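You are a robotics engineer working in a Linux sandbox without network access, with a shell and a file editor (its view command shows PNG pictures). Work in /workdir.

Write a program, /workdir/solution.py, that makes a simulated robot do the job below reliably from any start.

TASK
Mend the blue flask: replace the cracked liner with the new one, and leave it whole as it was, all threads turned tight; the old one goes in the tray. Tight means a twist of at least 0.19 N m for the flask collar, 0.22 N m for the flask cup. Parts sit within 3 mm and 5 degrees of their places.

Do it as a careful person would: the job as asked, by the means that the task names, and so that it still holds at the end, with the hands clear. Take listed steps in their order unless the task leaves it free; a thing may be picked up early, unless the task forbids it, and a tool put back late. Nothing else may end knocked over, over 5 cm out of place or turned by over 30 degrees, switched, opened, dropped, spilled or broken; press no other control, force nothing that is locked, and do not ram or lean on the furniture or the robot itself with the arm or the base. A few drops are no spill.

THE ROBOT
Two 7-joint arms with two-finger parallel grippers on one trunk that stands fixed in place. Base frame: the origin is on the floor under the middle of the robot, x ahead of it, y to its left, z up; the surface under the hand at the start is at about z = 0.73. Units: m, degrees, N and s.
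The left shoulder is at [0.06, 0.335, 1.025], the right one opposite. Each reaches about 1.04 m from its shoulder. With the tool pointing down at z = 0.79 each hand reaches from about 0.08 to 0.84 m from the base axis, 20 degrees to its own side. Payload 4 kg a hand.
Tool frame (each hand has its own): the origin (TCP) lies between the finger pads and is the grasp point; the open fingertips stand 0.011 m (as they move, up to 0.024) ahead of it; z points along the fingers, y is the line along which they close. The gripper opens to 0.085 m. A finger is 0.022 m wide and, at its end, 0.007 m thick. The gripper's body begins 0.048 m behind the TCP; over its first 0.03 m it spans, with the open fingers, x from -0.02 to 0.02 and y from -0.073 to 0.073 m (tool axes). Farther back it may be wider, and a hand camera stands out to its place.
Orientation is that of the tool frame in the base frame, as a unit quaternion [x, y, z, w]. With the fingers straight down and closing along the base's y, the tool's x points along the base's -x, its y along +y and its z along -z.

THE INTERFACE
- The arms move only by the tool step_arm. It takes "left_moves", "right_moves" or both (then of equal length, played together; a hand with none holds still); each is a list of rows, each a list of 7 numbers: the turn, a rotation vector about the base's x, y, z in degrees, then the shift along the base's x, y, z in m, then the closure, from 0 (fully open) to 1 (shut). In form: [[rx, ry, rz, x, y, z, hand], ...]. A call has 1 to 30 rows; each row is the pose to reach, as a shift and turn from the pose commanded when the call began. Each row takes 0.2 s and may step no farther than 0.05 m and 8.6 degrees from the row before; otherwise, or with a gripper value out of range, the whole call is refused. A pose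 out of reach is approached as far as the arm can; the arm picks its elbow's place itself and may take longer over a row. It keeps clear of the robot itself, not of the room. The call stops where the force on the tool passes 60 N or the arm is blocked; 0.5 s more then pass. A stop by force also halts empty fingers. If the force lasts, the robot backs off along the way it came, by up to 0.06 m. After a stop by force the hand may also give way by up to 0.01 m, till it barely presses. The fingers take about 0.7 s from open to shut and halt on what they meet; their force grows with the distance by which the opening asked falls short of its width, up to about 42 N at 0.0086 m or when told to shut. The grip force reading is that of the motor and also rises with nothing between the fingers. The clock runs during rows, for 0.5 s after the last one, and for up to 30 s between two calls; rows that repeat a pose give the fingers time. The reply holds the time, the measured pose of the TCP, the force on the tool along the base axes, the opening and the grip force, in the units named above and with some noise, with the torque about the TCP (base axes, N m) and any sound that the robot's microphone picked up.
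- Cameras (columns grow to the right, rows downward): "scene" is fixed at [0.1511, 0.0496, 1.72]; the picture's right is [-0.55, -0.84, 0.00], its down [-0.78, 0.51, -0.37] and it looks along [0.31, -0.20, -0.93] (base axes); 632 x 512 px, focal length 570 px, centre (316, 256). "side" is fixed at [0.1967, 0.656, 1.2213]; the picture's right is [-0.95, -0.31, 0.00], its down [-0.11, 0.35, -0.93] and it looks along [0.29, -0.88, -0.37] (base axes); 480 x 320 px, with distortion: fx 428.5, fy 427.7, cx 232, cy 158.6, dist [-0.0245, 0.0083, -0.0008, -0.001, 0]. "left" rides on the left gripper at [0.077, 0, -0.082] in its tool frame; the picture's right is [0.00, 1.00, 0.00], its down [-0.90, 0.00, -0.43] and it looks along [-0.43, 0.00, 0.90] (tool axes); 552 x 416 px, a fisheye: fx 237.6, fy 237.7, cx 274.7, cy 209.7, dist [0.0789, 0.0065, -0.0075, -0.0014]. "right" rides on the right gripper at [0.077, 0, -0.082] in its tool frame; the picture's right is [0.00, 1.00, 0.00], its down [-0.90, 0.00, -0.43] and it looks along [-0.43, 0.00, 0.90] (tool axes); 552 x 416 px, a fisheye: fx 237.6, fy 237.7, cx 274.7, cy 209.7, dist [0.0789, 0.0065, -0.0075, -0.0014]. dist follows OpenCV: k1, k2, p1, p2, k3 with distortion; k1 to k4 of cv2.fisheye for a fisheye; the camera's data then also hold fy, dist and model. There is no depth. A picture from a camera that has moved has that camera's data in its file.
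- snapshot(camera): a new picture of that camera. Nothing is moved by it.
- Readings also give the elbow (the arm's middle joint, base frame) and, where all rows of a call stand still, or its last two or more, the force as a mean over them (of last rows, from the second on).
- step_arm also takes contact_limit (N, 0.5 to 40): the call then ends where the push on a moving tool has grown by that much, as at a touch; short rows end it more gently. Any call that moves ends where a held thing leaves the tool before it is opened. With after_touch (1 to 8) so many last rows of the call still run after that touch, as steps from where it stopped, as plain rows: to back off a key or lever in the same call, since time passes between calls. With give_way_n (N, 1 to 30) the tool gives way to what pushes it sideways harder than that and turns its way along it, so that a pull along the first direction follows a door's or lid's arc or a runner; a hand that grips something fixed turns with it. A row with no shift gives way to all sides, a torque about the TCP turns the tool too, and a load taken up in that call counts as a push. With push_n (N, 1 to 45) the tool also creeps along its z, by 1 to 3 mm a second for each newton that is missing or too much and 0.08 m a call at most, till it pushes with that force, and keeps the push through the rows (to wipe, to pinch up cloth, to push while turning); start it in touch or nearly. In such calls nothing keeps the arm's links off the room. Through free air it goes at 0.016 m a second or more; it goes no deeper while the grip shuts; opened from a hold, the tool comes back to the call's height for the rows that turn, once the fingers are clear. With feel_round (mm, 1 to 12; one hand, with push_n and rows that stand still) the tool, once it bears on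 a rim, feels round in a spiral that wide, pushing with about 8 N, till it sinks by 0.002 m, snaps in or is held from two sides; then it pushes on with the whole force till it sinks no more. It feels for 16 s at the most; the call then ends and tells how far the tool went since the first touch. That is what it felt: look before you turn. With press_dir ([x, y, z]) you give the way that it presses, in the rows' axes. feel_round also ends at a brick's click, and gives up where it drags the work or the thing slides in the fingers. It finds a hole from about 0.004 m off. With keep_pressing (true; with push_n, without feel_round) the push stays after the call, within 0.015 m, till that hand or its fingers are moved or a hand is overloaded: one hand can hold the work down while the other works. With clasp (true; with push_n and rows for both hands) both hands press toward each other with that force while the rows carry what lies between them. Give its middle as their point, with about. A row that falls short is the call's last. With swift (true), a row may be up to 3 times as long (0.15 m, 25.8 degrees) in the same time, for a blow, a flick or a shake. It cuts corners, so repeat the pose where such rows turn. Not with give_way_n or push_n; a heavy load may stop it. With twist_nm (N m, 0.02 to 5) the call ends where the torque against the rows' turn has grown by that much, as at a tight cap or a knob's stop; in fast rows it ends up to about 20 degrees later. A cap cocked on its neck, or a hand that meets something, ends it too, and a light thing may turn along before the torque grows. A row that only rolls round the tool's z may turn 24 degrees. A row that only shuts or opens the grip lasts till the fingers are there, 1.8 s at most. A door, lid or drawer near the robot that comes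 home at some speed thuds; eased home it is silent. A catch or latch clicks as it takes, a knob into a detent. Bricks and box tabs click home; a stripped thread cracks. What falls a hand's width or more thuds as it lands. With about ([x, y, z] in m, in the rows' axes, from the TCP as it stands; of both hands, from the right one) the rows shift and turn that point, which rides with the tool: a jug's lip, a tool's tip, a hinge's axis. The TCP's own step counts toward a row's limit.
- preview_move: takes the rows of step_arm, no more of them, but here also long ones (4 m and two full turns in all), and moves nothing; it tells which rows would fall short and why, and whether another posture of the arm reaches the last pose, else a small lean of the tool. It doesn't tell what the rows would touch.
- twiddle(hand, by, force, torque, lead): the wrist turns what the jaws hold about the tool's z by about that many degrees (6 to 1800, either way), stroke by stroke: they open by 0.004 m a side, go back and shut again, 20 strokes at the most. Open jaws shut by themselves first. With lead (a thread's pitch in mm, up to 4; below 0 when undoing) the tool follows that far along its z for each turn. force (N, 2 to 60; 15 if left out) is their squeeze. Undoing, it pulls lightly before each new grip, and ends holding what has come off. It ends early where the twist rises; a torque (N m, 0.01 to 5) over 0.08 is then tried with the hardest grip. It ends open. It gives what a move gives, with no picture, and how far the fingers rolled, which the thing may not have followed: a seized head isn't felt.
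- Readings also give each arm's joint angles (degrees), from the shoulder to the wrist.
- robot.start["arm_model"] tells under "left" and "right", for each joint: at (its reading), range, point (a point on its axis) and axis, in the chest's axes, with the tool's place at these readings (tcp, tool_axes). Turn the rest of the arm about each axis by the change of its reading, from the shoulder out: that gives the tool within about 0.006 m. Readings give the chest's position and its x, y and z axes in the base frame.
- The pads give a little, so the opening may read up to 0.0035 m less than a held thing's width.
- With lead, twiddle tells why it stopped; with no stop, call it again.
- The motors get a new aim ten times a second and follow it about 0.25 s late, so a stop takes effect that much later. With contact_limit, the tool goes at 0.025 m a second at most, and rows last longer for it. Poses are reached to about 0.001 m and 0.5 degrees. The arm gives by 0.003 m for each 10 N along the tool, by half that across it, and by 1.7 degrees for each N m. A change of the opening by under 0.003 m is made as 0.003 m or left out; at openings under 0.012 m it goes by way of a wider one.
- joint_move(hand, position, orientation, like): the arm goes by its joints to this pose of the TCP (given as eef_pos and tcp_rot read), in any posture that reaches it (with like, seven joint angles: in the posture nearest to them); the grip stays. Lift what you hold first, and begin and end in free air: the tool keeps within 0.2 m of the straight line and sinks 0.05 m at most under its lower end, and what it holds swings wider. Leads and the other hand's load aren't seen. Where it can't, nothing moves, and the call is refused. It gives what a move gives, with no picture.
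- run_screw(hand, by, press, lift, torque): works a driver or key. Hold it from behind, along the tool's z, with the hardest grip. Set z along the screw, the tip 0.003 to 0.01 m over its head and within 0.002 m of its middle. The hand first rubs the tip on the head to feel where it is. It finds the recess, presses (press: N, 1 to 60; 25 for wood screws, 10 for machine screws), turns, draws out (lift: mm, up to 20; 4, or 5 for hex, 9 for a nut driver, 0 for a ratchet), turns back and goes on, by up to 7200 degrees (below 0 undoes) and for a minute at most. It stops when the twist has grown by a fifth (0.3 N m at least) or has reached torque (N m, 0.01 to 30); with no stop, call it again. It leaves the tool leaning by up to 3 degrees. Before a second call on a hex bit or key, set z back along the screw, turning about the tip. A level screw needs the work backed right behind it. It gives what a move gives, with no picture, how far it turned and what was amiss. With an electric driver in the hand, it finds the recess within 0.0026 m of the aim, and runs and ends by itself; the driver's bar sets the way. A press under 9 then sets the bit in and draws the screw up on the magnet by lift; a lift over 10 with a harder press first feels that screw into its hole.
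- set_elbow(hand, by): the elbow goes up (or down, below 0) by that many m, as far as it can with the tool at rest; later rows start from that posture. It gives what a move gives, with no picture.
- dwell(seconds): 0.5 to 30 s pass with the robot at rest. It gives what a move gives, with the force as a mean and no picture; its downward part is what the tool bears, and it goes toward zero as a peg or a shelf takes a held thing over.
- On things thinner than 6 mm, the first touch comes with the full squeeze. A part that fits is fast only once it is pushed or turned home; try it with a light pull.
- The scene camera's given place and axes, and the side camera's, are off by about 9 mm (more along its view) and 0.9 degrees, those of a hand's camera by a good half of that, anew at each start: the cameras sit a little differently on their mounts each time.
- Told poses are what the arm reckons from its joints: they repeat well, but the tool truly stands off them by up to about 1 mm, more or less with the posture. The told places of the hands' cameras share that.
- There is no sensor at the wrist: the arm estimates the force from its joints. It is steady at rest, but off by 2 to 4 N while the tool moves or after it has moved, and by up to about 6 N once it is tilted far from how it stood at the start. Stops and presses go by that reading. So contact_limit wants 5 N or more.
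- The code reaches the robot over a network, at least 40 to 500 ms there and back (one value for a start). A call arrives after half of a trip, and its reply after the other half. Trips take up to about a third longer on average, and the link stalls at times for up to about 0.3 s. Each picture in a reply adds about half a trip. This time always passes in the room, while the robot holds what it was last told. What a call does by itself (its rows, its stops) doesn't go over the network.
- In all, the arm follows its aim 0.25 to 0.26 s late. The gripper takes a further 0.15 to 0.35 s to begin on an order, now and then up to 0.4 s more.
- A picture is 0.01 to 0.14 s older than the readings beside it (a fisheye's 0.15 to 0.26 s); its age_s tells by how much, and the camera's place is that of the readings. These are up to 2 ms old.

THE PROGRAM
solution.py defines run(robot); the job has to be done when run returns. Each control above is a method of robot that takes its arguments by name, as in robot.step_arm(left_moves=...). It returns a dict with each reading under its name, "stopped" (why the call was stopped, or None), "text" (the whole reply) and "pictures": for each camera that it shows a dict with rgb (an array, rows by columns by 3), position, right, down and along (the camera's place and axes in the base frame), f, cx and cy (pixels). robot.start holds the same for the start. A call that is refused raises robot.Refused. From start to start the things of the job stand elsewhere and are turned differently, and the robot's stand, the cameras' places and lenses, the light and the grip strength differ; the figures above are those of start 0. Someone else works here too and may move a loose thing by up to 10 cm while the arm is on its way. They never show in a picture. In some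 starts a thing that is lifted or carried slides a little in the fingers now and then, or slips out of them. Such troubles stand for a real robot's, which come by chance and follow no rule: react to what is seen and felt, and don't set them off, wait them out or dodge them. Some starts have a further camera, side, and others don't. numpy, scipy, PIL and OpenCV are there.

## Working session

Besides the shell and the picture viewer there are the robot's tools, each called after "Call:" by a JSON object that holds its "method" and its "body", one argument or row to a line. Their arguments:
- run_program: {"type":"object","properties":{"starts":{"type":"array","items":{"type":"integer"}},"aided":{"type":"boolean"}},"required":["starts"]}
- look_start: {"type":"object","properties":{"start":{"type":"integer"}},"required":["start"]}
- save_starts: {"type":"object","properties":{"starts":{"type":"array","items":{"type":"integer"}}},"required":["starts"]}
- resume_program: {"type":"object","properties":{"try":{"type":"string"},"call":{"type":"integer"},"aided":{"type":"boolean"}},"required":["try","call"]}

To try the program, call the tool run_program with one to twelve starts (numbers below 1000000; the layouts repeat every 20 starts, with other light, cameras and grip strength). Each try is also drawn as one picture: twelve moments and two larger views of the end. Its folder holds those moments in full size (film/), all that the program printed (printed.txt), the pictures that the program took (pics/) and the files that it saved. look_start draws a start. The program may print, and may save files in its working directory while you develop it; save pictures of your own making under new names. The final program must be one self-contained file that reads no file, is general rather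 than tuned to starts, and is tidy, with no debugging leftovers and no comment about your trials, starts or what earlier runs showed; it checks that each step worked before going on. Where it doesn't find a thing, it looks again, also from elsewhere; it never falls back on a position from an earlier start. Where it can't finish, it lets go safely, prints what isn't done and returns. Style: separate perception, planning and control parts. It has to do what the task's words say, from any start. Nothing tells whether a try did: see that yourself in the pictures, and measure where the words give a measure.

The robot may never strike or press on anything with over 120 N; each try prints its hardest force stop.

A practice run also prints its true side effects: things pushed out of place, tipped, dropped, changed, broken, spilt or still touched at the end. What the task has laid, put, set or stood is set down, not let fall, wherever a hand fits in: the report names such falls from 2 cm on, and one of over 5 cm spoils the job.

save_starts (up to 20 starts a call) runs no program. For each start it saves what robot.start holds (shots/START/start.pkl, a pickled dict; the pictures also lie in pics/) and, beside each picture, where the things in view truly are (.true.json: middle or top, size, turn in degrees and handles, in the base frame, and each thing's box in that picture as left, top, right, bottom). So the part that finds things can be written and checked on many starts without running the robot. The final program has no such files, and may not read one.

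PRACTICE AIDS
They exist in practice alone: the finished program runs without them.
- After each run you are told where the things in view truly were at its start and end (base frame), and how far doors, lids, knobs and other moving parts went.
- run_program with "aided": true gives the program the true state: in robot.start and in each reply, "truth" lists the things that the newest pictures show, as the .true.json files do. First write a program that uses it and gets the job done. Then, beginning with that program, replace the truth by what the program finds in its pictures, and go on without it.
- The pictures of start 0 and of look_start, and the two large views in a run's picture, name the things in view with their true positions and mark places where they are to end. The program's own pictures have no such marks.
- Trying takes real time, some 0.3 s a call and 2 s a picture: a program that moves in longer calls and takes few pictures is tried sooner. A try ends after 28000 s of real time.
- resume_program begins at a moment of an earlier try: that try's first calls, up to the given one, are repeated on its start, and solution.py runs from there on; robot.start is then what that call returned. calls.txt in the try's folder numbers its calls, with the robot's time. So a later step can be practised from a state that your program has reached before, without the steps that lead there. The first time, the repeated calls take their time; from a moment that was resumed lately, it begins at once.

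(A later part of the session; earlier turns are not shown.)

View /workdir/tmp/scenes0.png

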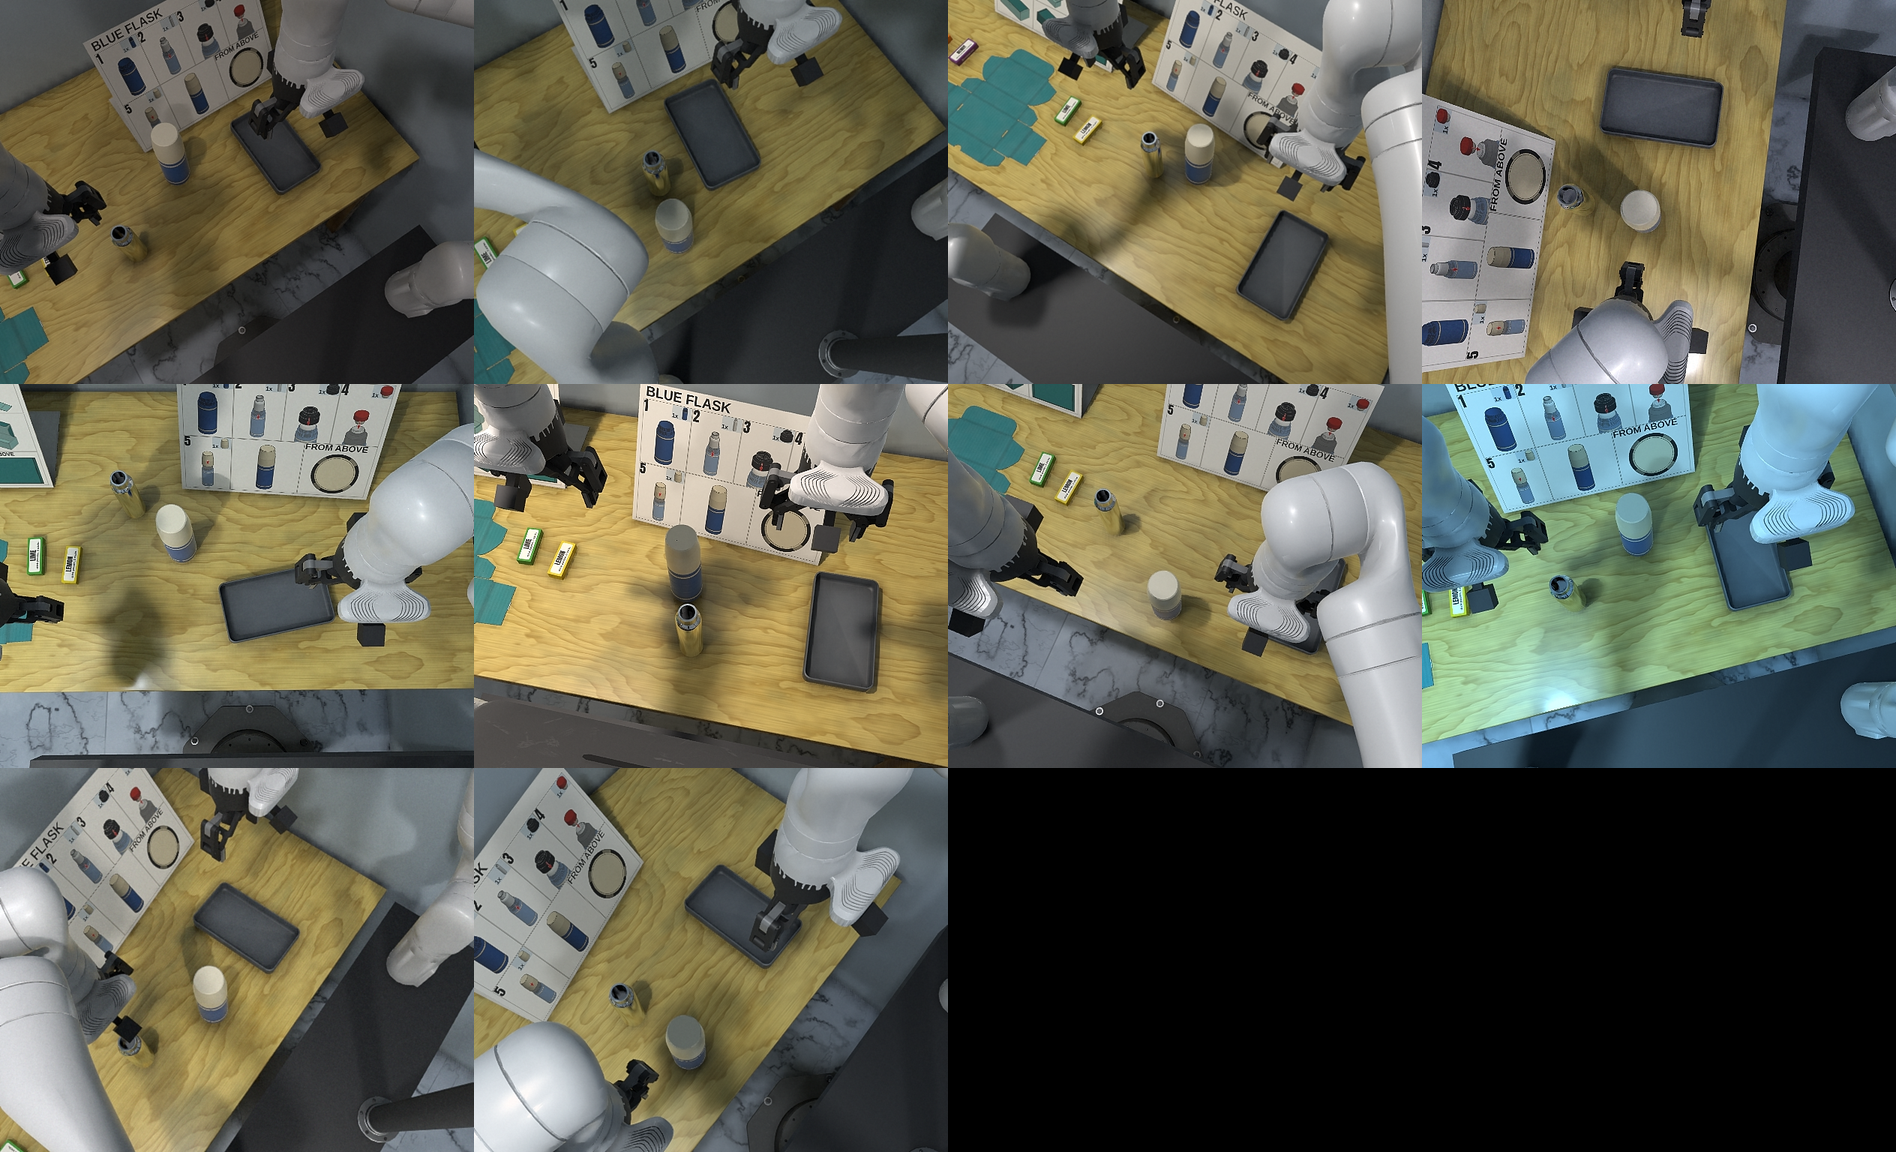

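View /workdir/tmp/scenes1.png

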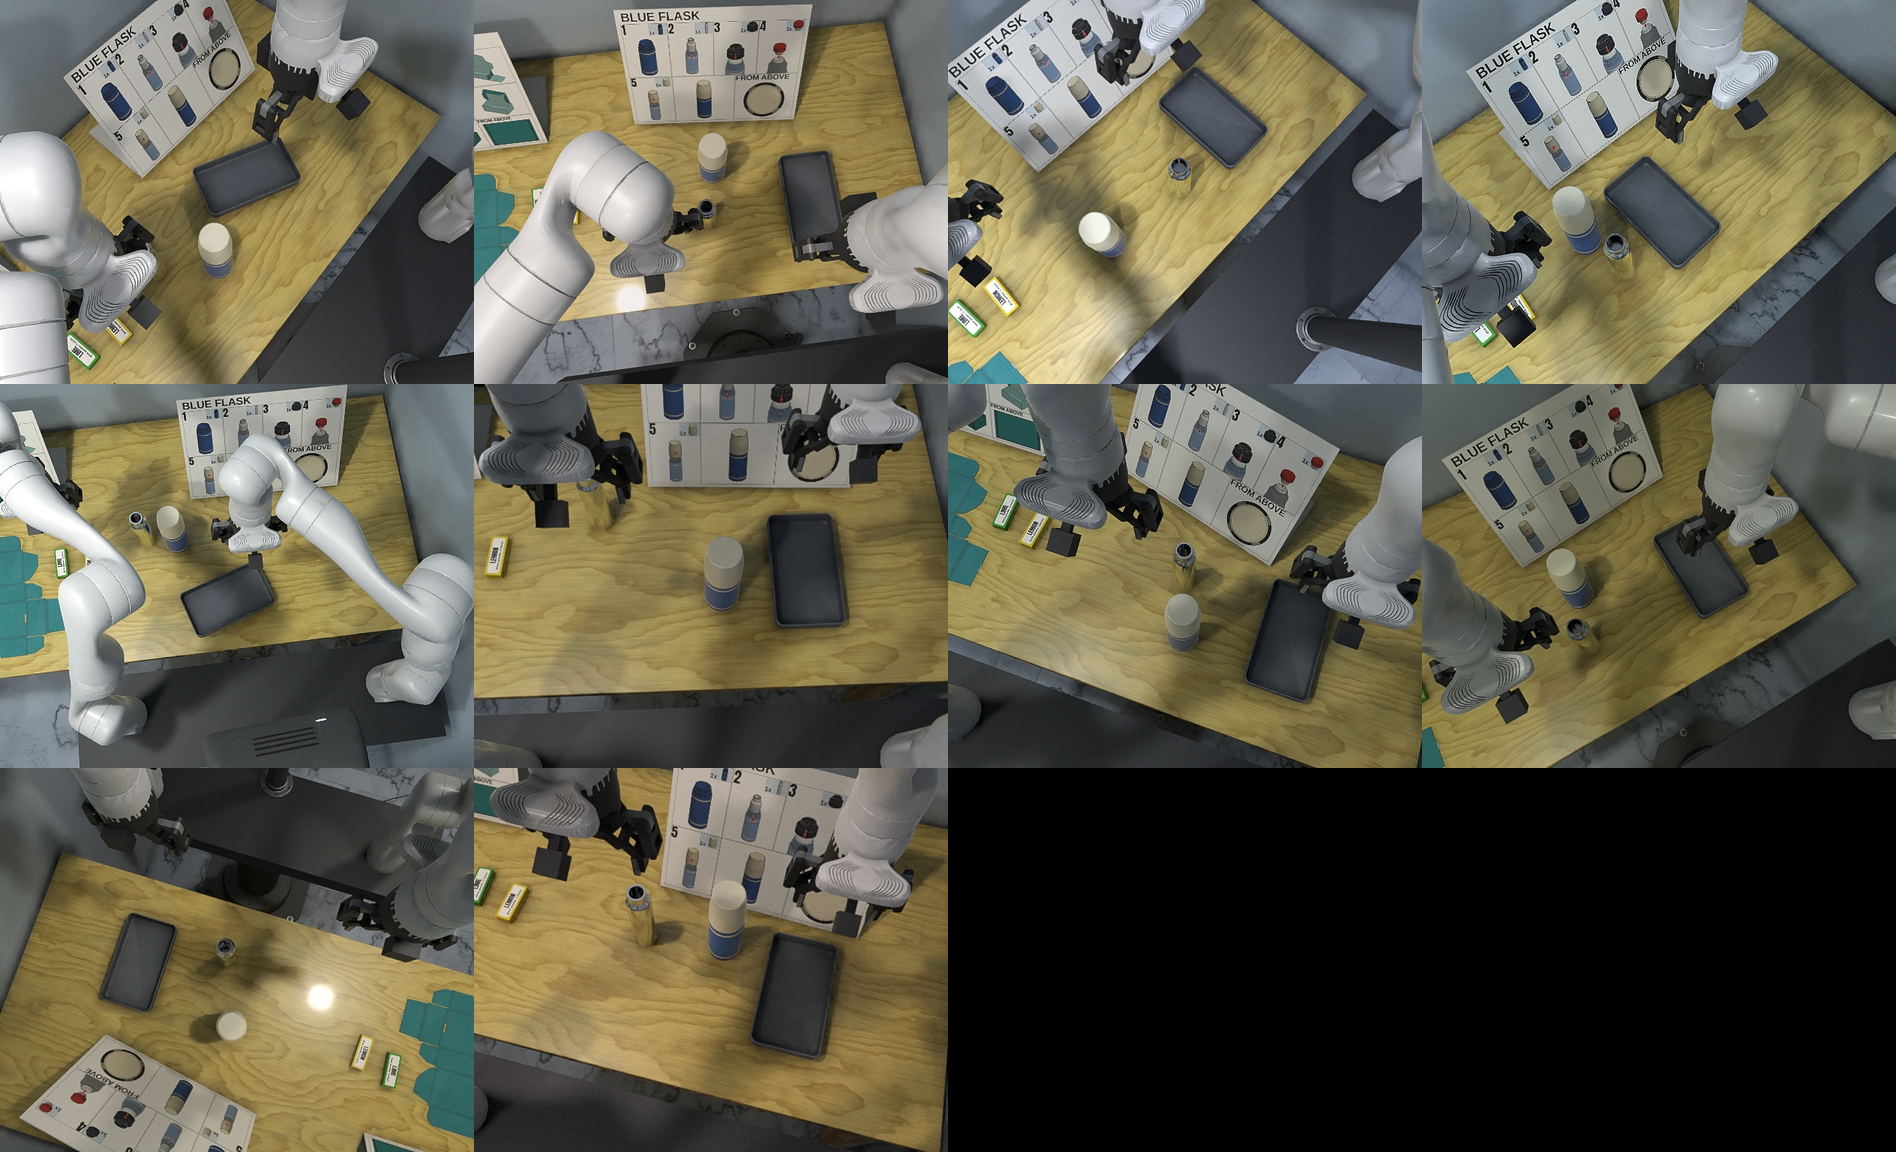

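View /workdir/tmp/leaf.png

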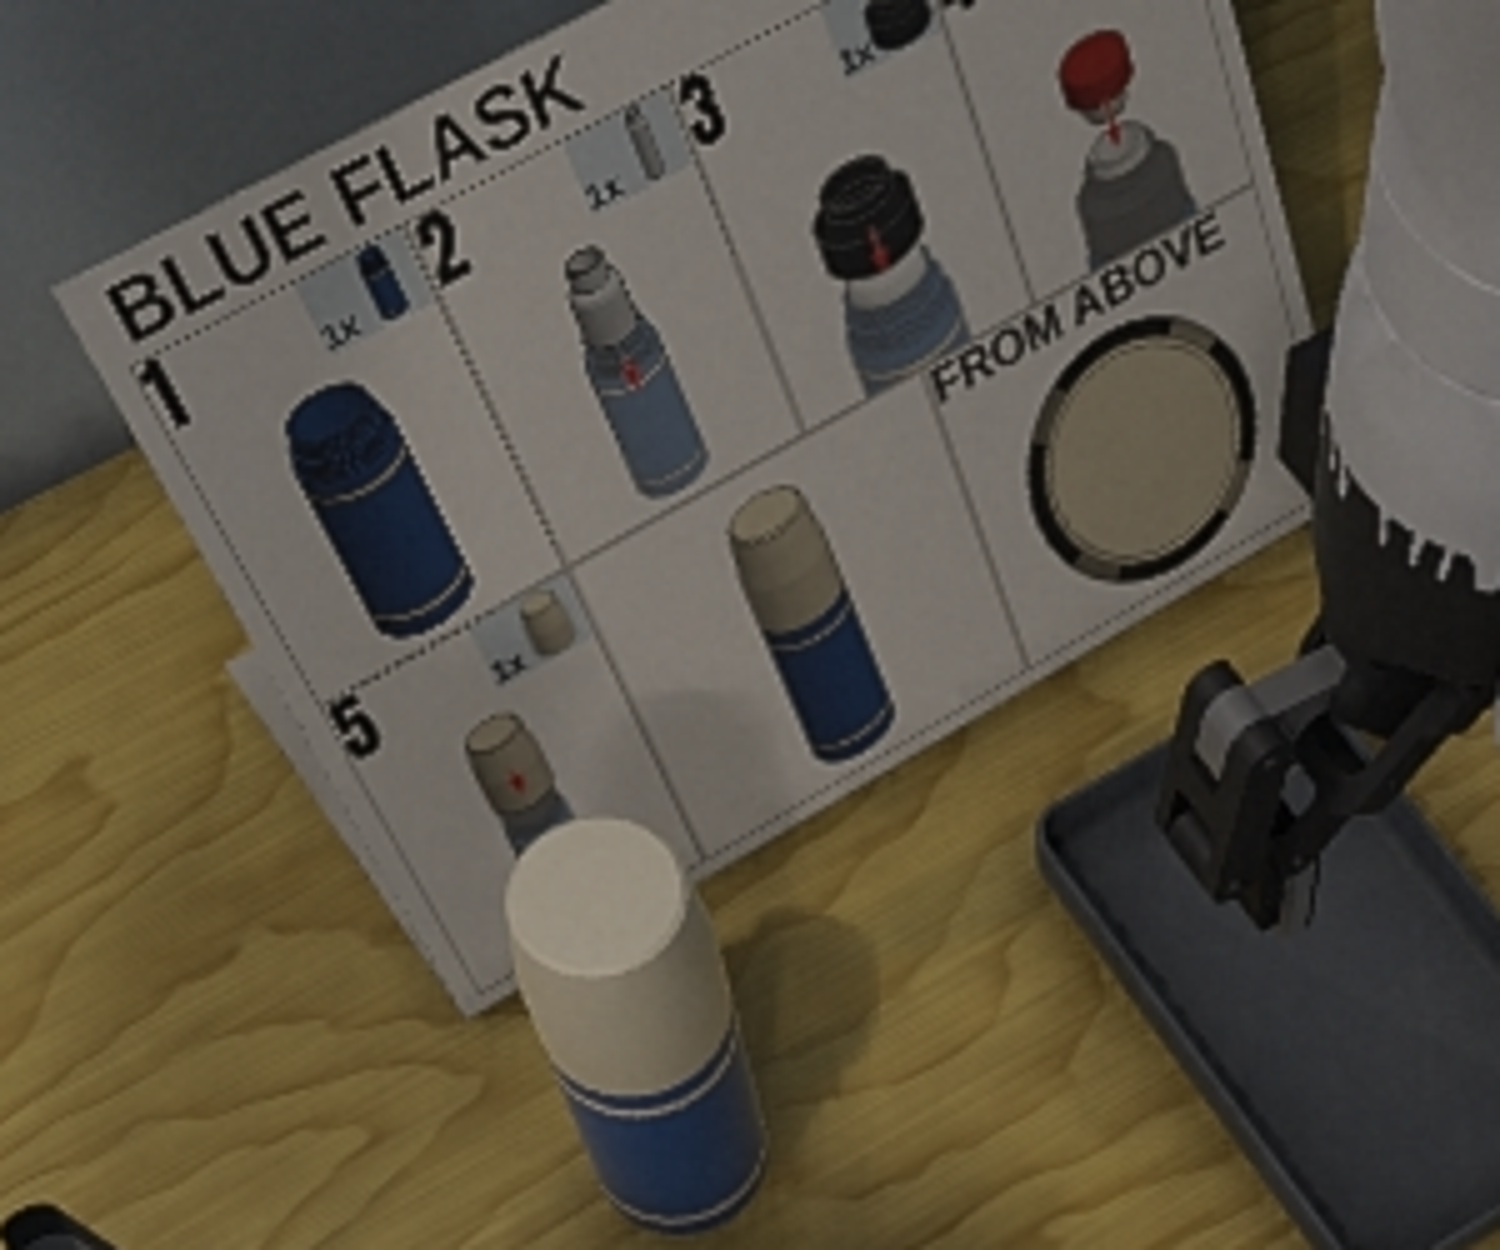

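```bash
cd /workdir; python3 - <<'E'
from PIL import Image
import os, pickle
for cam in ['left','right']:
    W=Image.new('RGB',(414*5,312*4))
    for i in range(20):
        im=Image.open(f'shots/{i}/pics/000_{cam}.png').resize((414,312),Image.LANCZOS)
        W.paste(im,((i%5)*414,(i//5)*312))
    W.save(f'tmp/{cam}.png')
import numpy as np
np.set_printoptions(precision=3,suppress=True,linewidth=200)
for i in range(20):
    s=pickle.load(open(f'shots/{i}/start.pkl','rb'))
    P=s['pictures']
    print(i,s['left_eef_pos'],s['left_tcp_rot'],s['right_eef_pos'],s['right_tcp_rot'],s['chest position'],list(P))
    print('    ',s['left_joint angles'],s['right_joint angles'])
    for c in P: print('      ',c,P[c]['position'],P[c]['along'],P[c]['f'],P[c]['rgb'].shape,P[c].get('model'),P[c].get('dist'))
E
```

```text
0 [0.4252, 0.1749, 1.1226] [0.0, 1.0, 0.0, 0.0] [0.4093, -0.2096, 1.1099] [-0.001, 1.0, 0.0, 0.0] [-0.0, -0.0, 1.0248] ['scene', 'right', 'left', 'side']
     [-0.4, 13.6, -30.8, 78.8, 6.9, 89.4, 150.2] [-31.8, 18.3, -69.4, 85.0, 17.1, 88.4, 142.9]
       scene [0.151 0.05  1.72 ] [ 0.308 -0.203 -0.93 ] 570.1 (512, 632, 3) None None
       right [ 0.332 -0.21   1.192] [ 0.429  0.002 -0.903] 237.6 (416, 552, 3) fisheye [ 0.079  0.006 -0.007 -0.001]
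       left [0.349 0.174 1.205] [ 0.429  0.001 -0.903] 237.6 (416, 552, 3) fisheye [ 0.079  0.006 -0.007 -0.001]
       side [0.197 0.656 1.221] [ 0.291 -0.883 -0.367] 428.5 (320, 480, 3) radial [-0.025  0.008 -0.001 -0.001  0.   ]
1 [0.4805, 0.4038, 1.1032] [0.0, 1.0, 0.001, 0.001] [0.3725, -0.0544, 1.1569] [0.0, 1.0, 0.0, -0.001] [-0.0002, -0.0, 1.0247] ['scene', 'right', 'left', 'side']
     [25.7, 19.4, 52.5, 79.0, -15.2, 88.9, -154.6] [41.9, 14.4, 0.9, 69.4, -0.2, 96.3, 139.0]
       scene [0.093 0.205 1.798] [ 0.236 -0.152 -0.96 ] 703.4 (512, 632, 3) None None
       right [ 0.295 -0.054  1.239] [ 0.429 -0.001 -0.903] 237.6 (416, 552, 3) fisheye [ 0.079  0.006 -0.007 -0.001]
       left [0.404 0.403 1.185] [ 0.431  0.001 -0.902] 237.6 (416, 552, 3) fisheye [ 0.079  0.006 -0.007 -0.001]
       side [0.09  0.922 1.12 ] [ 0.364 -0.917 -0.16 ] 428.5 (320, 480, 3) radial [-0.025  0.008 -0.001 -0.001  0.   ]
2 [0.4732, 0.2677, 1.0791] [0.0, 1.0, 0.0, 0.0] [0.4461, -0.1119, 1.135] [0.0, 1.0, 0.001, 0.001] [0.0, -0.0001, 1.0249] ['scene', 'right', 'left', 'side']
     [-27.6, 22.2, -53.5, 82.0, 17.7, 84.6, 154.5] [14.7, 19.5, -22.7, 68.0, 7.4, 93.8, 144.4]
       scene [ 0.129 -0.108  1.737] [ 0.296  0.181 -0.938] 572.1 (512, 632, 3) None None
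       right [ 0.369 -0.112  1.216] [ 0.432  0.001 -0.902] 237.6 (416, 552, 3) fisheye [ 0.079  0.006 -0.007 -0.001]
       left [0.397 0.267 1.162] [ 0.431 -0.002 -0.902] 237.6 (416, 552, 3) fisheye [ 0.079  0.006 -0.007 -0.001]
       side [0.122 0.742 1.268] [ 0.464 -0.802 -0.376] 428.5 (320, 480, 3) radial [-0.025  0.008 -0.001 -0.001  0.   ]
3 [0.4532, 0.0795, 1.0566] [0.0, 1.0, 0.0, 0.0] [0.4227, -0.342, 1.123] [0.0, 1.0, 0.0, 0.001] [0.0002, -0.0, 1.0248] ['scene', 'right', 'left', 'side']
     [19.2, 23.3, -20.5, 76.8, 8.1, 81.4, 140.6] [116.2, -30.9, 80.8, 86.9, 30.8, 97.3, 147.5]
       scene [ 0.421 -0.016  1.764] [ 0.015 -0.106 -0.994] 703.4 (512, 632, 3) None None
       right [ 0.345 -0.342  1.204] [ 0.433 -0.001 -0.902] 237.6 (416, 552, 3) fisheye [ 0.079  0.006 -0.007 -0.001]
       left [0.377 0.079 1.139] [ 0.431 -0.    -0.902] 237.6 (416, 552, 3) fisheye [ 0.079  0.006 -0.007 -0.001]
       side [0.208 0.661 1.15 ] [ 0.335 -0.902 -0.273] 428.5 (320, 480, 3) radial [-0.025  0.008 -0.001 -0.001  0.   ]
4 [0.4096, 0.358, 1.0825] [-0.001, 1.0, 0.0, 0.001] [0.4493, -0.0955, 1.1297] [0.0, 1.0, 0.0, 0.0] [0.0, 0.0, 1.0248] ['scene', 'right', 'left', 'side']
     [109.6, -29.7, 81.8, 95.6, 29.4, 89.1, 150.5] [21.0, 20.5, -15.7, 66.8, 5.4, 93.4, 144.6]
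       scene [0.314 0.064 1.774] [ 0.202 -0.001 -0.98 ] 636.4 (512, 632, 3) None None
       right [ 0.373 -0.095  1.211] [ 0.43   0.001 -0.903] 237.6 (416, 552, 3) fisheye [ 0.079  0.006 -0.007 -0.001]
       left [0.332 0.357 1.164] [ 0.431  0.001 -0.902] 237.6 (416, 552, 3) fisheye [ 0.079  0.006 -0.007 -0.001]
       side [-0.017  1.097  1.329] [ 0.482 -0.817 -0.317] 428.5 (320, 480, 3) radial [-0.025  0.008 -0.001 -0.001  0.   ]
5 [0.3707, 0.2718, 1.144] [0.001, 1.0, 0.0, 0.0] [0.369, -0.074, 1.1664] [0.0, 1.0, 0.0, 0.0] [-0.0, -0.0, 1.0248] ['scene', 'right', 'left', 'side']
     [5.5, 0.4, -4.9, 88.2, 0.1, 91.4, 169.7] [38.3, 12.3, -1.5, 70.4, 0.3, 97.3, 140.2]
       scene [ 0.    -0.028  1.709] [ 0.436  0.086 -0.896] 703.4 (512, 632, 3) None None
       right [ 0.292 -0.074  1.248] [ 0.432 -0.    -0.902] 237.6 (416, 552, 3) fisheye [ 0.079  0.006 -0.007 -0.001]
       left [0.293 0.272 1.226] [ 0.432 -0.    -0.902] 237.6 (416, 552, 3) fisheye [ 0.079  0.006 -0.007 -0.001]
       side [0.262 0.774 1.265] [ 0.11  -0.905 -0.411] 428.5 (320, 480, 3) radial [-0.025  0.008 -0.001 -0.001  0.   ]
6 [0.3411, 0.1589, 1.185] [0.0, 1.0, 0.0, 0.001] [0.4413, -0.1296, 1.1058] [0.0, 1.0, 0.0, 0.0] [-0.0, 0.0001, 1.0249] ['scene', 'right', 'left', 'side']
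     [27.6, 2.6, -3.7, 78.4, 0.2, 99.0, 148.7] [6.5, 18.8, -30.9, 75.6, 9.5, 88.2, 143.6]
       scene [ 0.266 -0.076  1.771] [ 0.246  0.093 -0.965] 619.7 (512, 632, 3) None None
       right [ 0.365 -0.13   1.188] [ 0.431  0.001 -0.902] 237.6 (416, 552, 3) fisheye [ 0.079  0.006 -0.007 -0.001]
       left [0.264 0.16  1.267] [ 0.431  0.    -0.902] 237.6 (416, 552, 3) fisheye [ 0.079  0.006 -0.007 -0.001]
       side [0.329 0.754 1.234] [ 0.186 -0.917 -0.354] 428.5 (320, 480, 3) radial [-0.025  0.008 -0.001 -0.001  0.   ]
7 [0.4083, 0.2121, 1.1086] [0.0, 1.0, -0.001, 0.0] [0.3583, -0.1126, 1.1837] [-0.001, 1.0, 0.0, -0.001] [-0.0001, -0.0, 1.0248] ['scene', 'right', 'left', 'side']
     [-30.2, 16.1, -64.5, 85.6, 14.5, 87.3, 145.9] [32.7, 8.2, -3.8, 72.3, 0.6, 99.6, 143.6]
       scene [0.182 0.043 1.751] [ 0.206 -0.049 -0.977] 673.8 (512, 632, 3) None None
       right [ 0.282 -0.113  1.266] [ 0.428 -0.    -0.904] 237.6 (416, 552, 3) fisheye [ 0.079  0.006 -0.007 -0.001]
       left [0.331 0.212 1.191] [ 0.43  -0.002 -0.903] 237.6 (416, 552, 3) fisheye [ 0.079  0.006 -0.007 -0.001]
       side [0.184 0.723 1.254] [ 0.287 -0.863 -0.416] 428.5 (320, 480, 3) radial [-0.025  0.008 -0.001 -0.001  0.   ]
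8 [0.4223, 0.1818, 1.0782] [0.0, 1.0, 0.0, 0.0] [0.4288, -0.1658, 1.1168] [-0.001, 1.0, 0.0, 0.0] [0.0, 0.0, 1.0249] ['scene', 'right', 'left', 'side']
     [-0.7, 13.3, -29.2, 87.2, 6.5, 81.3, 151.2] [-3.3, 15.6, -37.2, 78.5, 9.4, 89.0, 147.0]
       scene [0.164 0.205 1.73 ] [ 0.218 -0.303 -0.928] 618.8 (512, 632, 3) None None
       right [ 0.352 -0.166  1.198] [ 0.431 -0.001 -0.903] 237.6 (416, 552, 3) fisheye [ 0.079  0.006 -0.007 -0.001]
       left [0.345 0.181 1.16 ] [ 0.43  -0.    -0.903] 237.6 (416, 552, 3) fisheye [ 0.079  0.006 -0.007 -0.001]
       side [0.771 0.667 1.24 ] [-0.444 -0.812 -0.379] 428.5 (320, 480, 3) radial [-0.025  0.008 -0.001 -0.001  0.   ]
9 [0.3789, 0.26, 1.1182] [0.0, 1.0, 0.0, 0.0] [0.3699, -0.0658, 1.156] [0.0, 1.0, 0.0, -0.001] [0.0, 0.0, 1.0248] ['scene', 'right', 'left', 'side']
     [0.3, 2.1, -12.4, 91.2, 0.5, 86.7, 167.3] [37.8, 13.1, -3.3, 71.3, 0.7, 95.7, 139.1]
       scene [0.28  0.193 1.719] [ 0.211 -0.25  -0.945] 674.6 (512, 632, 3) None None
       right [ 0.293 -0.066  1.238] [ 0.428  0.001 -0.904] 237.6 (416, 552, 3) fisheye [ 0.079  0.006 -0.007 -0.001]
       left [0.303 0.26  1.2  ] [ 0.43   0.    -0.903] 237.6 (416, 552, 3) fisheye [ 0.079  0.006 -0.007 -0.001]
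       side [-0.01   0.637  1.137] [ 0.648 -0.733 -0.209] 428.5 (320, 480, 3) radial [-0.025  0.008 -0.001 -0.001  0.   ]
10 [0.3946, 0.2367, 1.1508] [0.0, 1.0, -0.001, 0.002] [0.3639, -0.0957, 1.1799] [0.0, 1.0, 0.0, 0.0] [-0.0001, -0.0001, 1.0248] ['scene', 'right', 'left', 'side']
     [-44.2, 21.9, -87.7, 81.1, 22.1, 97.2, 139.6] [37.1, 10.0, -0.5, 70.8, 0.1, 99.2, 142.5]
       scene [0.195 0.217 1.752] [ 0.256 -0.303 -0.918] 620.7 (512, 632, 3) None None
       right [ 0.287 -0.096  1.261] [ 0.43   0.001 -0.903] 237.6 (416, 552, 3) fisheye [ 0.079  0.006 -0.007 -0.001]
       left [0.318 0.236 1.233] [ 0.432 -0.    -0.902] 237.6 (416, 552, 3) fisheye [ 0.079  0.006 -0.007 -0.001]
       side [-0.12   1.034  1.129] [ 0.479 -0.866 -0.145] 428.5 (320, 480, 3) radial [-0.025  0.008 -0.001 -0.001  0.   ]
11 [0.4314, 0.1597, 1.0952] [-0.001, 1.0, 0.0, 0.001] [0.363, -0.0992, 1.1785] [-0.001, 1.0, -0.001, 0.001] [-0.0001, -0.0001, 1.0248] ['scene', 'right', 'left', 'side']
     [-15.8, 22.6, -60.6, 80.9, 19.6, 87.6, 136.4] [36.4, 9.6, -1.0, 71.6, 0.3, 98.8, 142.8]
       scene [0.34  0.089 1.747] [ 0.226 -0.029 -0.974] 551.8 (512, 632, 3) None None
       right [ 0.286 -0.1    1.26 ] [ 0.432  0.001 -0.902] 237.6 (416, 552, 3) fisheye [ 0.079  0.006 -0.007 -0.001]
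       left [0.355 0.161 1.178] [ 0.432  0.001 -0.902] 237.6 (416, 552, 3) fisheye [ 0.079  0.006 -0.007 -0.001]
       side [0.211 0.706 1.117] [ 0.405 -0.894 -0.191] 428.5 (320, 480, 3) radial [-0.025  0.008 -0.001 -0.001  0.   ]
12 [0.4588, 0.2921, 1.0988] [0.0, 1.0, 0.0, 0.001] [0.4558, -0.06, 1.1383] [0.0, 1.0, 0.001, 0.002] [-0.0001, -0.0002, 1.0248] ['scene', 'right', 'left', 'side']
     [-38.1, 22.6, -64.9, 81.8, 20.5, 88.2, 154.3] [24.6, 24.3, -17.1, 59.7, 7.1, 96.8, 140.6]
       scene [0.177 0.151 1.746] [ 0.156 -0.166 -0.974] 628.6 (512, 632, 3) None None
       right [ 0.379 -0.06   1.22 ] [ 0.433  0.    -0.901] 237.6 (416, 552, 3) fisheye [ 0.079  0.006 -0.007 -0.001]
       left [0.382 0.293 1.181] [ 0.432 -0.001 -0.902] 237.6 (416, 552, 3) fisheye [ 0.079  0.006 -0.007 -0.001]
       side [-0.009  0.718  1.198] [ 0.531 -0.796 -0.29 ] 428.5 (320, 480, 3) radial [-0.025  0.008 -0.001 -0.001  0.   ]
13 [0.4037, 0.2199, 1.156] [0.0, 1.0, 0.0, 0.0] [0.4415, -0.1278, 1.0959] [0.0, 1.0, 0.0, 0.001] [-0.0001, 0.0001, 1.0248] ['scene', 'right', 'left', 'side']
     [1.3, 7.4, -19.3, 78.9, 2.4, 94.2, 159.8] [6.4, 19.1, -31.3, 77.1, 9.8, 86.4, 143.2]
       scene [0.191 0.179 1.721] [ 0.304 -0.271 -0.913] 666.1 (512, 632, 3) None None
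       right [ 0.364 -0.128  1.177] [ 0.433 -0.001 -0.901] 237.6 (416, 552, 3) fisheye [ 0.079  0.006 -0.007 -0.001]
       left [0.327 0.221 1.238] [ 0.432 -0.001 -0.902] 237.6 (416, 552, 3) fisheye [ 0.079  0.006 -0.007 -0.001]
       side [0.138 0.687 1.249] [ 0.335 -0.861 -0.383] 428.5 (320, 480, 3) radial [-0.025  0.008 -0.001 -0.001  0.   ]
14 [0.4948, 0.3852, 1.1054] [0.0, 1.0, 0.0, 0.001] [0.3759, -0.012, 1.121] [0.0, 1.0, 0.0, 0.0] [-0.0, 0.0001, 1.0247] ['scene', 'right', 'left', 'side']
     [35.3, 26.8, 71.0, 76.6, -25.4, 93.6, -148.2] [45.3, 18.6, 0.5, 70.2, -0.2, 91.3, 135.2]
       scene [0.044 0.052 2.15 ] [ 0.238 -0.027 -0.971] 703.4 (512, 632, 3) None None
       right [ 0.299 -0.012  1.203] [ 0.431 -0.001 -0.902] 237.6 (416, 552, 3) fisheye [ 0.079  0.006 -0.007 -0.001]
       left [0.418 0.384 1.188] [ 0.432 -0.001 -0.902] 237.6 (416, 552, 3) fisheye [ 0.079  0.006 -0.007 -0.001]
       side [-0.04   0.854  1.101] [ 0.55  -0.812 -0.196] 428.5 (320, 480, 3) radial [-0.025  0.008 -0.001 -0.001  0.   ]
15 [0.3479, 0.1427, 1.1651] [0.0, 1.0, 0.0, 0.0] [0.4272, -0.1702, 1.0965] [0.0, 1.0, 0.0, 0.0] [-0.0001, 0.0001, 1.0249] ['scene', 'right', 'left', 'side']
     [27.2, 4.4, -6.3, 80.1, 0.5, 95.5, 146.6] [-13.7, 18.6, -52.2, 82.3, 14.6, 86.2, 142.0]
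       scene [0.038 0.022 1.694] [ 0.384 -0.018 -0.923] 703.4 (512, 632, 3) None None
       right [ 0.35  -0.171  1.178] [ 0.431 -0.001 -0.902] 237.6 (416, 552, 3) fisheye [ 0.079  0.006 -0.007 -0.001]
       left [0.272 0.143 1.247] [ 0.431 -0.001 -0.902] 237.6 (416, 552, 3) fisheye [ 0.079  0.006 -0.007 -0.001]
       side [-0.011  1.066  1.18 ] [ 0.393 -0.902 -0.179] 428.5 (320, 480, 3) radial [-0.025  0.008 -0.001 -0.001  0.   ]
16 [0.3682, 0.0761, 1.1715] [-0.001, 1.0, 0.0, 0.0] [0.3928, -0.24, 1.1107] [0.0, 1.0, 0.001, 0.001] [0.0, 0.0001, 1.0249] ['scene', 'right', 'left', 'side']
     [29.7, 12.8, -13.2, 69.3, 2.9, 98.3, 137.8] [-46.6, 21.7, -86.6, 88.7, 21.7, 89.8, 140.2]
       scene [ 0.13  -0.11   1.758] [ 0.31   0.109 -0.944] 664.6 (512, 632, 3) None None
       right [ 0.316 -0.24   1.192] [ 0.432  0.002 -0.902] 237.6 (416, 552, 3) fisheye [ 0.079  0.006 -0.007 -0.001]
       left [0.292 0.077 1.254] [ 0.43   0.002 -0.903] 237.6 (416, 552, 3) fisheye [ 0.079  0.006 -0.007 -0.001]
       side [0.188 1.075 1.279] [ 0.193 -0.938 -0.288] 428.5 (320, 480, 3) radial [-0.025  0.008 -0.001 -0.001  0.   ]
17 [0.4138, 0.2012, 1.1098] [-0.001, 1.0, 0.001, 0.0] [0.4358, -0.1468, 1.0873] [0.0, 1.0, 0.0, 0.001] [0.0001, 0.0001, 1.0246] ['scene', 'right', 'left', 'side']
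     [-31.9, 23.8, -77.8, 83.8, 23.3, 90.8, 135.4] [-3.4, 19.0, -41.8, 81.0, 12.6, 84.7, 142.1]
       scene [0.219 0.073 1.69 ] [ 0.295 -0.167 -0.941] 588.1 (512, 632, 3) None None
       right [ 0.359 -0.147  1.169] [ 0.432  0.    -0.902] 237.6 (416, 552, 3) fisheye [ 0.079  0.006 -0.007 -0.001]
       left [0.337 0.2   1.192] [ 0.431  0.001 -0.902] 237.6 (416, 552, 3) fisheye [ 0.079  0.006 -0.007 -0.001]
       side [0.212 0.648 1.262] [ 0.357 -0.85  -0.386] 428.5 (320, 480, 3) radial [-0.025  0.008 -0.001 -0.001  0.   ]
18 [0.389, 0.245, 1.1784] [0.001, 1.0, 0.0, 0.0] [0.3523, -0.1321, 1.1606] [0.0, 1.0, 0.0, 0.0] [0.0001, 0.0001, 1.0247] ['scene', 'right', 'left', 'side']
     [-1.4, 4.5, -17.5, 77.8, 1.4, 97.9, 164.2] [33.3, 5.4, -0.7, 79.8, 0.1, 94.8, 146.0]
       scene [0.566 0.078 1.756] [-0.106 -0.034 -0.994] 537.6 (512, 632, 3) None None
       right [ 0.275 -0.132  1.242] [ 0.429 -0.    -0.903] 237.6 (416, 552, 3) fisheye [ 0.079  0.006 -0.007 -0.001]
       left [0.313 0.245 1.261] [ 0.429 -0.001 -0.903] 237.6 (416, 552, 3) fisheye [ 0.079  0.006 -0.007 -0.001]
       side [0.108 0.661 1.232] [ 0.471 -0.827 -0.308] 428.5 (320, 480, 3) radial [-0.025  0.008 -0.001 -0.001  0.   ]
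19 [0.362, 0.1007, 1.1684] [0.001, 1.0, 0.0, 0.0] [0.4215, -0.1859, 1.0803] [0.001, 1.0, 0.001, 0.002] [-0.0001, -0.0, 1.0249] ['scene', 'right', 'left', 'side']
     [33.0, 9.3, -5.1, 73.8, 0.9, 96.8, 142.2] [-20.2, 18.4, -57.2, 86.9, 15.6, 83.0, 142.4]
       scene [ 0.066 -0.092  1.658] [ 0.388  0.101 -0.916] 684.0 (512, 632, 3) None None
       right [ 0.344 -0.186  1.162] [ 0.434 -0.    -0.901] 237.6 (416, 552, 3) fisheye [ 0.079  0.006 -0.007 -0.001]
       left [0.286 0.101 1.251] [ 0.432 -0.001 -0.902] 237.6 (416, 552, 3) fisheye [ 0.079  0.006 -0.007 -0.001]
       side [0.212 0.658 1.208] [ 0.227 -0.92  -0.32 ] 428.5 (320, 480, 3) radial [-0.025  0.008 -0.001 -0.001  0.   ]
```

View /workdir/tmp/left.png

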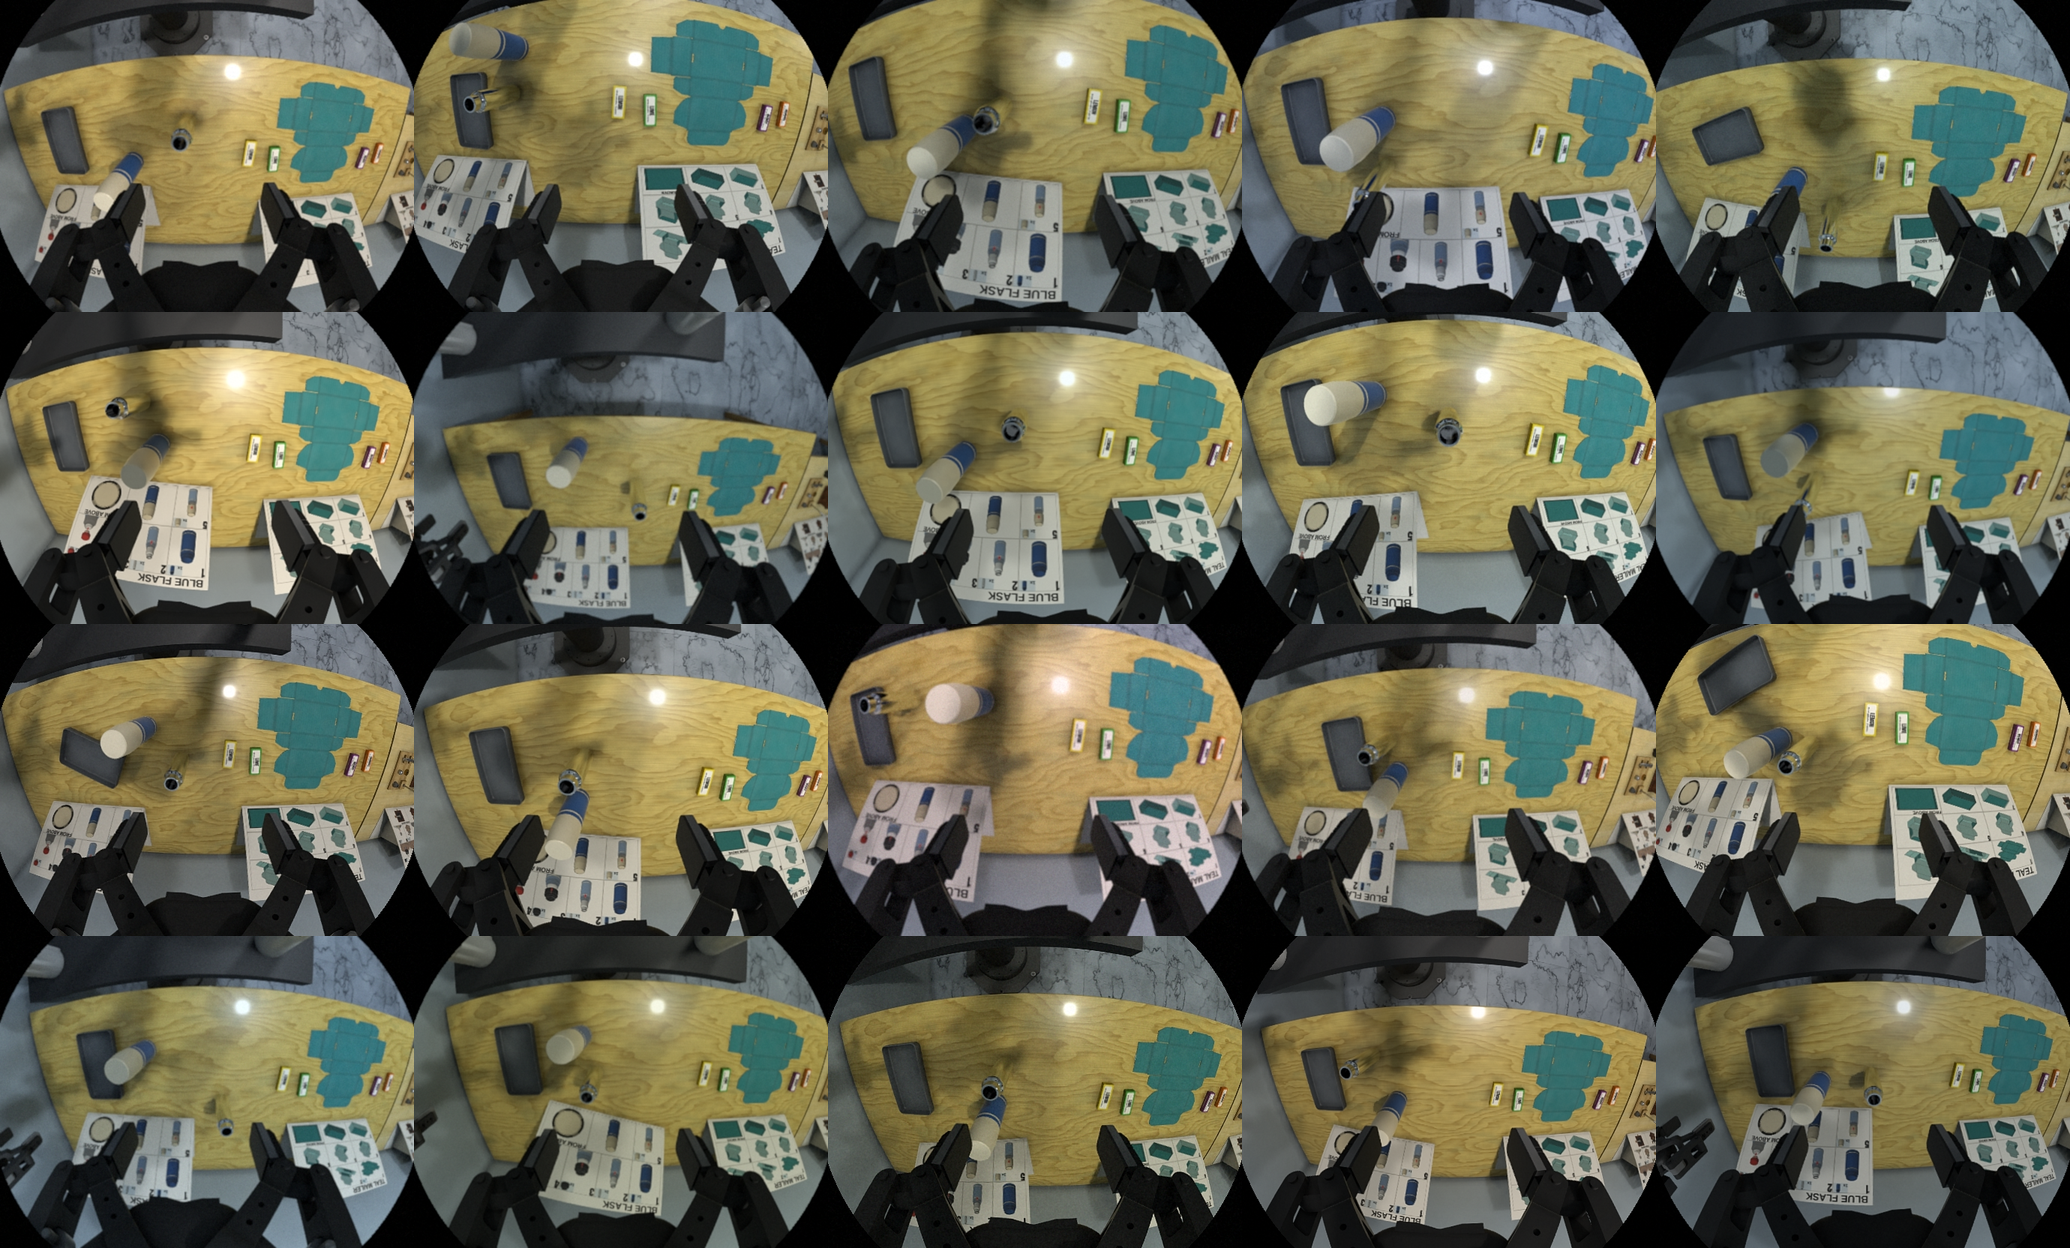

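```bash
mkdir -p /workdir/dev && cd /workdir/dev && cat > xlib.py <<'E'
import numpy as np, cv2, pickle, json
from scipy.spatial.transform import Rotation as Rot
np.set_printoptions(precision=4, suppress=True, linewidth=200)
def down(yaw):
    return Rot.from_euler('z', yaw, degrees=True).as_matrix() @ np.diag([-1.,1,-1])
def side(az, pitch):
    a,p=np.radians([az,pitch])
    z=np.array([np.cos(a)*np.cos(p),np.sin(a)*np.cos(p),-np.sin(p)])
    x=np.array([np.cos(a)*np.sin(p),np.sin(a)*np.sin(p),np.cos(p)])
    return np.column_stack([x,np.cross(z,x),z])
class X:
    def __init__(s, robot, grips=None):
        s.r=robot; s.last=robot.start; s.g=grips or {'left':0.,'right':0.}; s.n=0; s.log=[]
    def pos(s,h): return np.array(s.last[h+'_eef_pos'])
    def rot(s,h): return Rot.from_quat(s.last[h+'_tcp_rot']).as_matrix()
    def note(s,r,tag,h=None,full=False):
        if h+'_eef_pos' in r if h else True:
            s.last=r
        if full: print('##',tag,r['text']); return r
        hs=[h] if h else ['left','right']
        extra=[l for l in r['text'].split('\n') if not l.startswith(('left_','right_','chest','time_s'))]
        for h in hs:
            R=s.rot(h)
            print(f"{r['time_s']:.1f} {tag} {h[0]} p={r[h+'_eef_pos']} yaw={np.degrees(np.arctan2(-R[1,0],-R[0,0])):.1f} F={r[h+'_wrist_force']} T={r[h+'_ft_torque']} gap={r[h+'_finger_gap']} gf={r[h+'_gripper_force']} stop={r['stopped']}", extra or '')
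        return r
    def rows(s,h,rows,tag='rows',**k):
        s.g[h]=rows[-1][6]
        return s.note(s.r.step_arm(**{h+'_moves':[[float(v) for v in q] for q in rows]},**k),tag,h)
    def go(s,h,p=None,R=None,g=None,step=0.035,astep=7,tag='go',**k):
        g=s.g[h] if g is None else g
        d=np.zeros(3) if p is None else np.array(p)-s.pos(h)
        w=np.zeros(3) if R is None else Rot.from_matrix(R@s.rot(h).T).as_rotvec(degrees=True)
        return s.rel(h,d,w,g,step,astep,tag,**k)
    def rel(s,h,d=(0,0,0),w=(0,0,0),g=None,step=0.035,astep=7,tag='rel',**k):
        g=s.g[h] if g is None else g
        d=np.array(d,float); w=np.array(w,float)
        n=int(max(1,np.ceil(np.linalg.norm(d)/step),np.ceil(np.linalg.norm(w)/astep)))
        done=0
        while done<n:
            m=min(30,n-done)
            r=s.rows(h,[[*(w*i/n),*(d*i/n),g] for i in range(1,m+1)],tag,**k)
            done+=m
            if r['stopped']: break
        return r
    def grip(s,h,g): return s.rows(h,[[0]*6+[g]],'grip')
    def snap(s,*cams,truth=False):
        for c in cams:
            r=s.r.snapshot(camera=c)
        if truth: s.truth(r)
        return r
    def truth(s,r):
        for t in r.get('truth',[]):
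            if any(k in t['name'] for k in ('flask','liner')): print('    T',{k:v for k,v in t.items() if k!='box'})
    def thing(s,name,r=None):
        for t in (r or s.r.start)['truth']:
            if t['name']==name and 'centre' in t: return t
E
cat > mk.sh <<'E'
#!/bin/bash
cat /workdir/dev/xlib.py "$@" > /workdir/solution.py
E
chmod +x mk.sh
cat > e1.py <<'E'
def run(robot):
    x=X(robot)
    c=np.array(x.thing('flask casing')['centre'])
    r=x.snap('right'); print(r.keys()); print(r['text']); print(r['truth'])
    # holder
    x.go('left',[c[0],c[1]+0.16,1.05],down(90))
    R=side(-90,5)
    x.go('left',[c[0],c[1]+0.13,0.95],R)
    x.note(x.last,'pre',full=True); print(x.last.keys(), x.last['pictures'].keys())
    x.go('left',[c[0],c[1]+0.11,0.805],R)
    x.snap('left','side','scene')
    x.go('left',[c[0],c[1],0.805],R,step=0.015)
    x.snap('left')
    x.grip('left',1)
    x.note(x.last,'held',full=True)
    x.snap('left','side','scene',truth=True)
    x.go('right',[c[0],c[1],1.02],down(60))
    x.note(x.last,'above',full=True)
    x.snap('right')
    x.go('right',[c[0],c[1],0.908],down(60),step=0.015)
    x.snap('right','left','side')
    x.grip('right',1)
    x.snap('right','left','side',truth=True)
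    for i in range(4):
        x.rel('right',w=[0,0,10],astep=5)
    x.snap('right','left','side',truth=True)
E
./mk.sh e1.py
```

```text
(no output)
```

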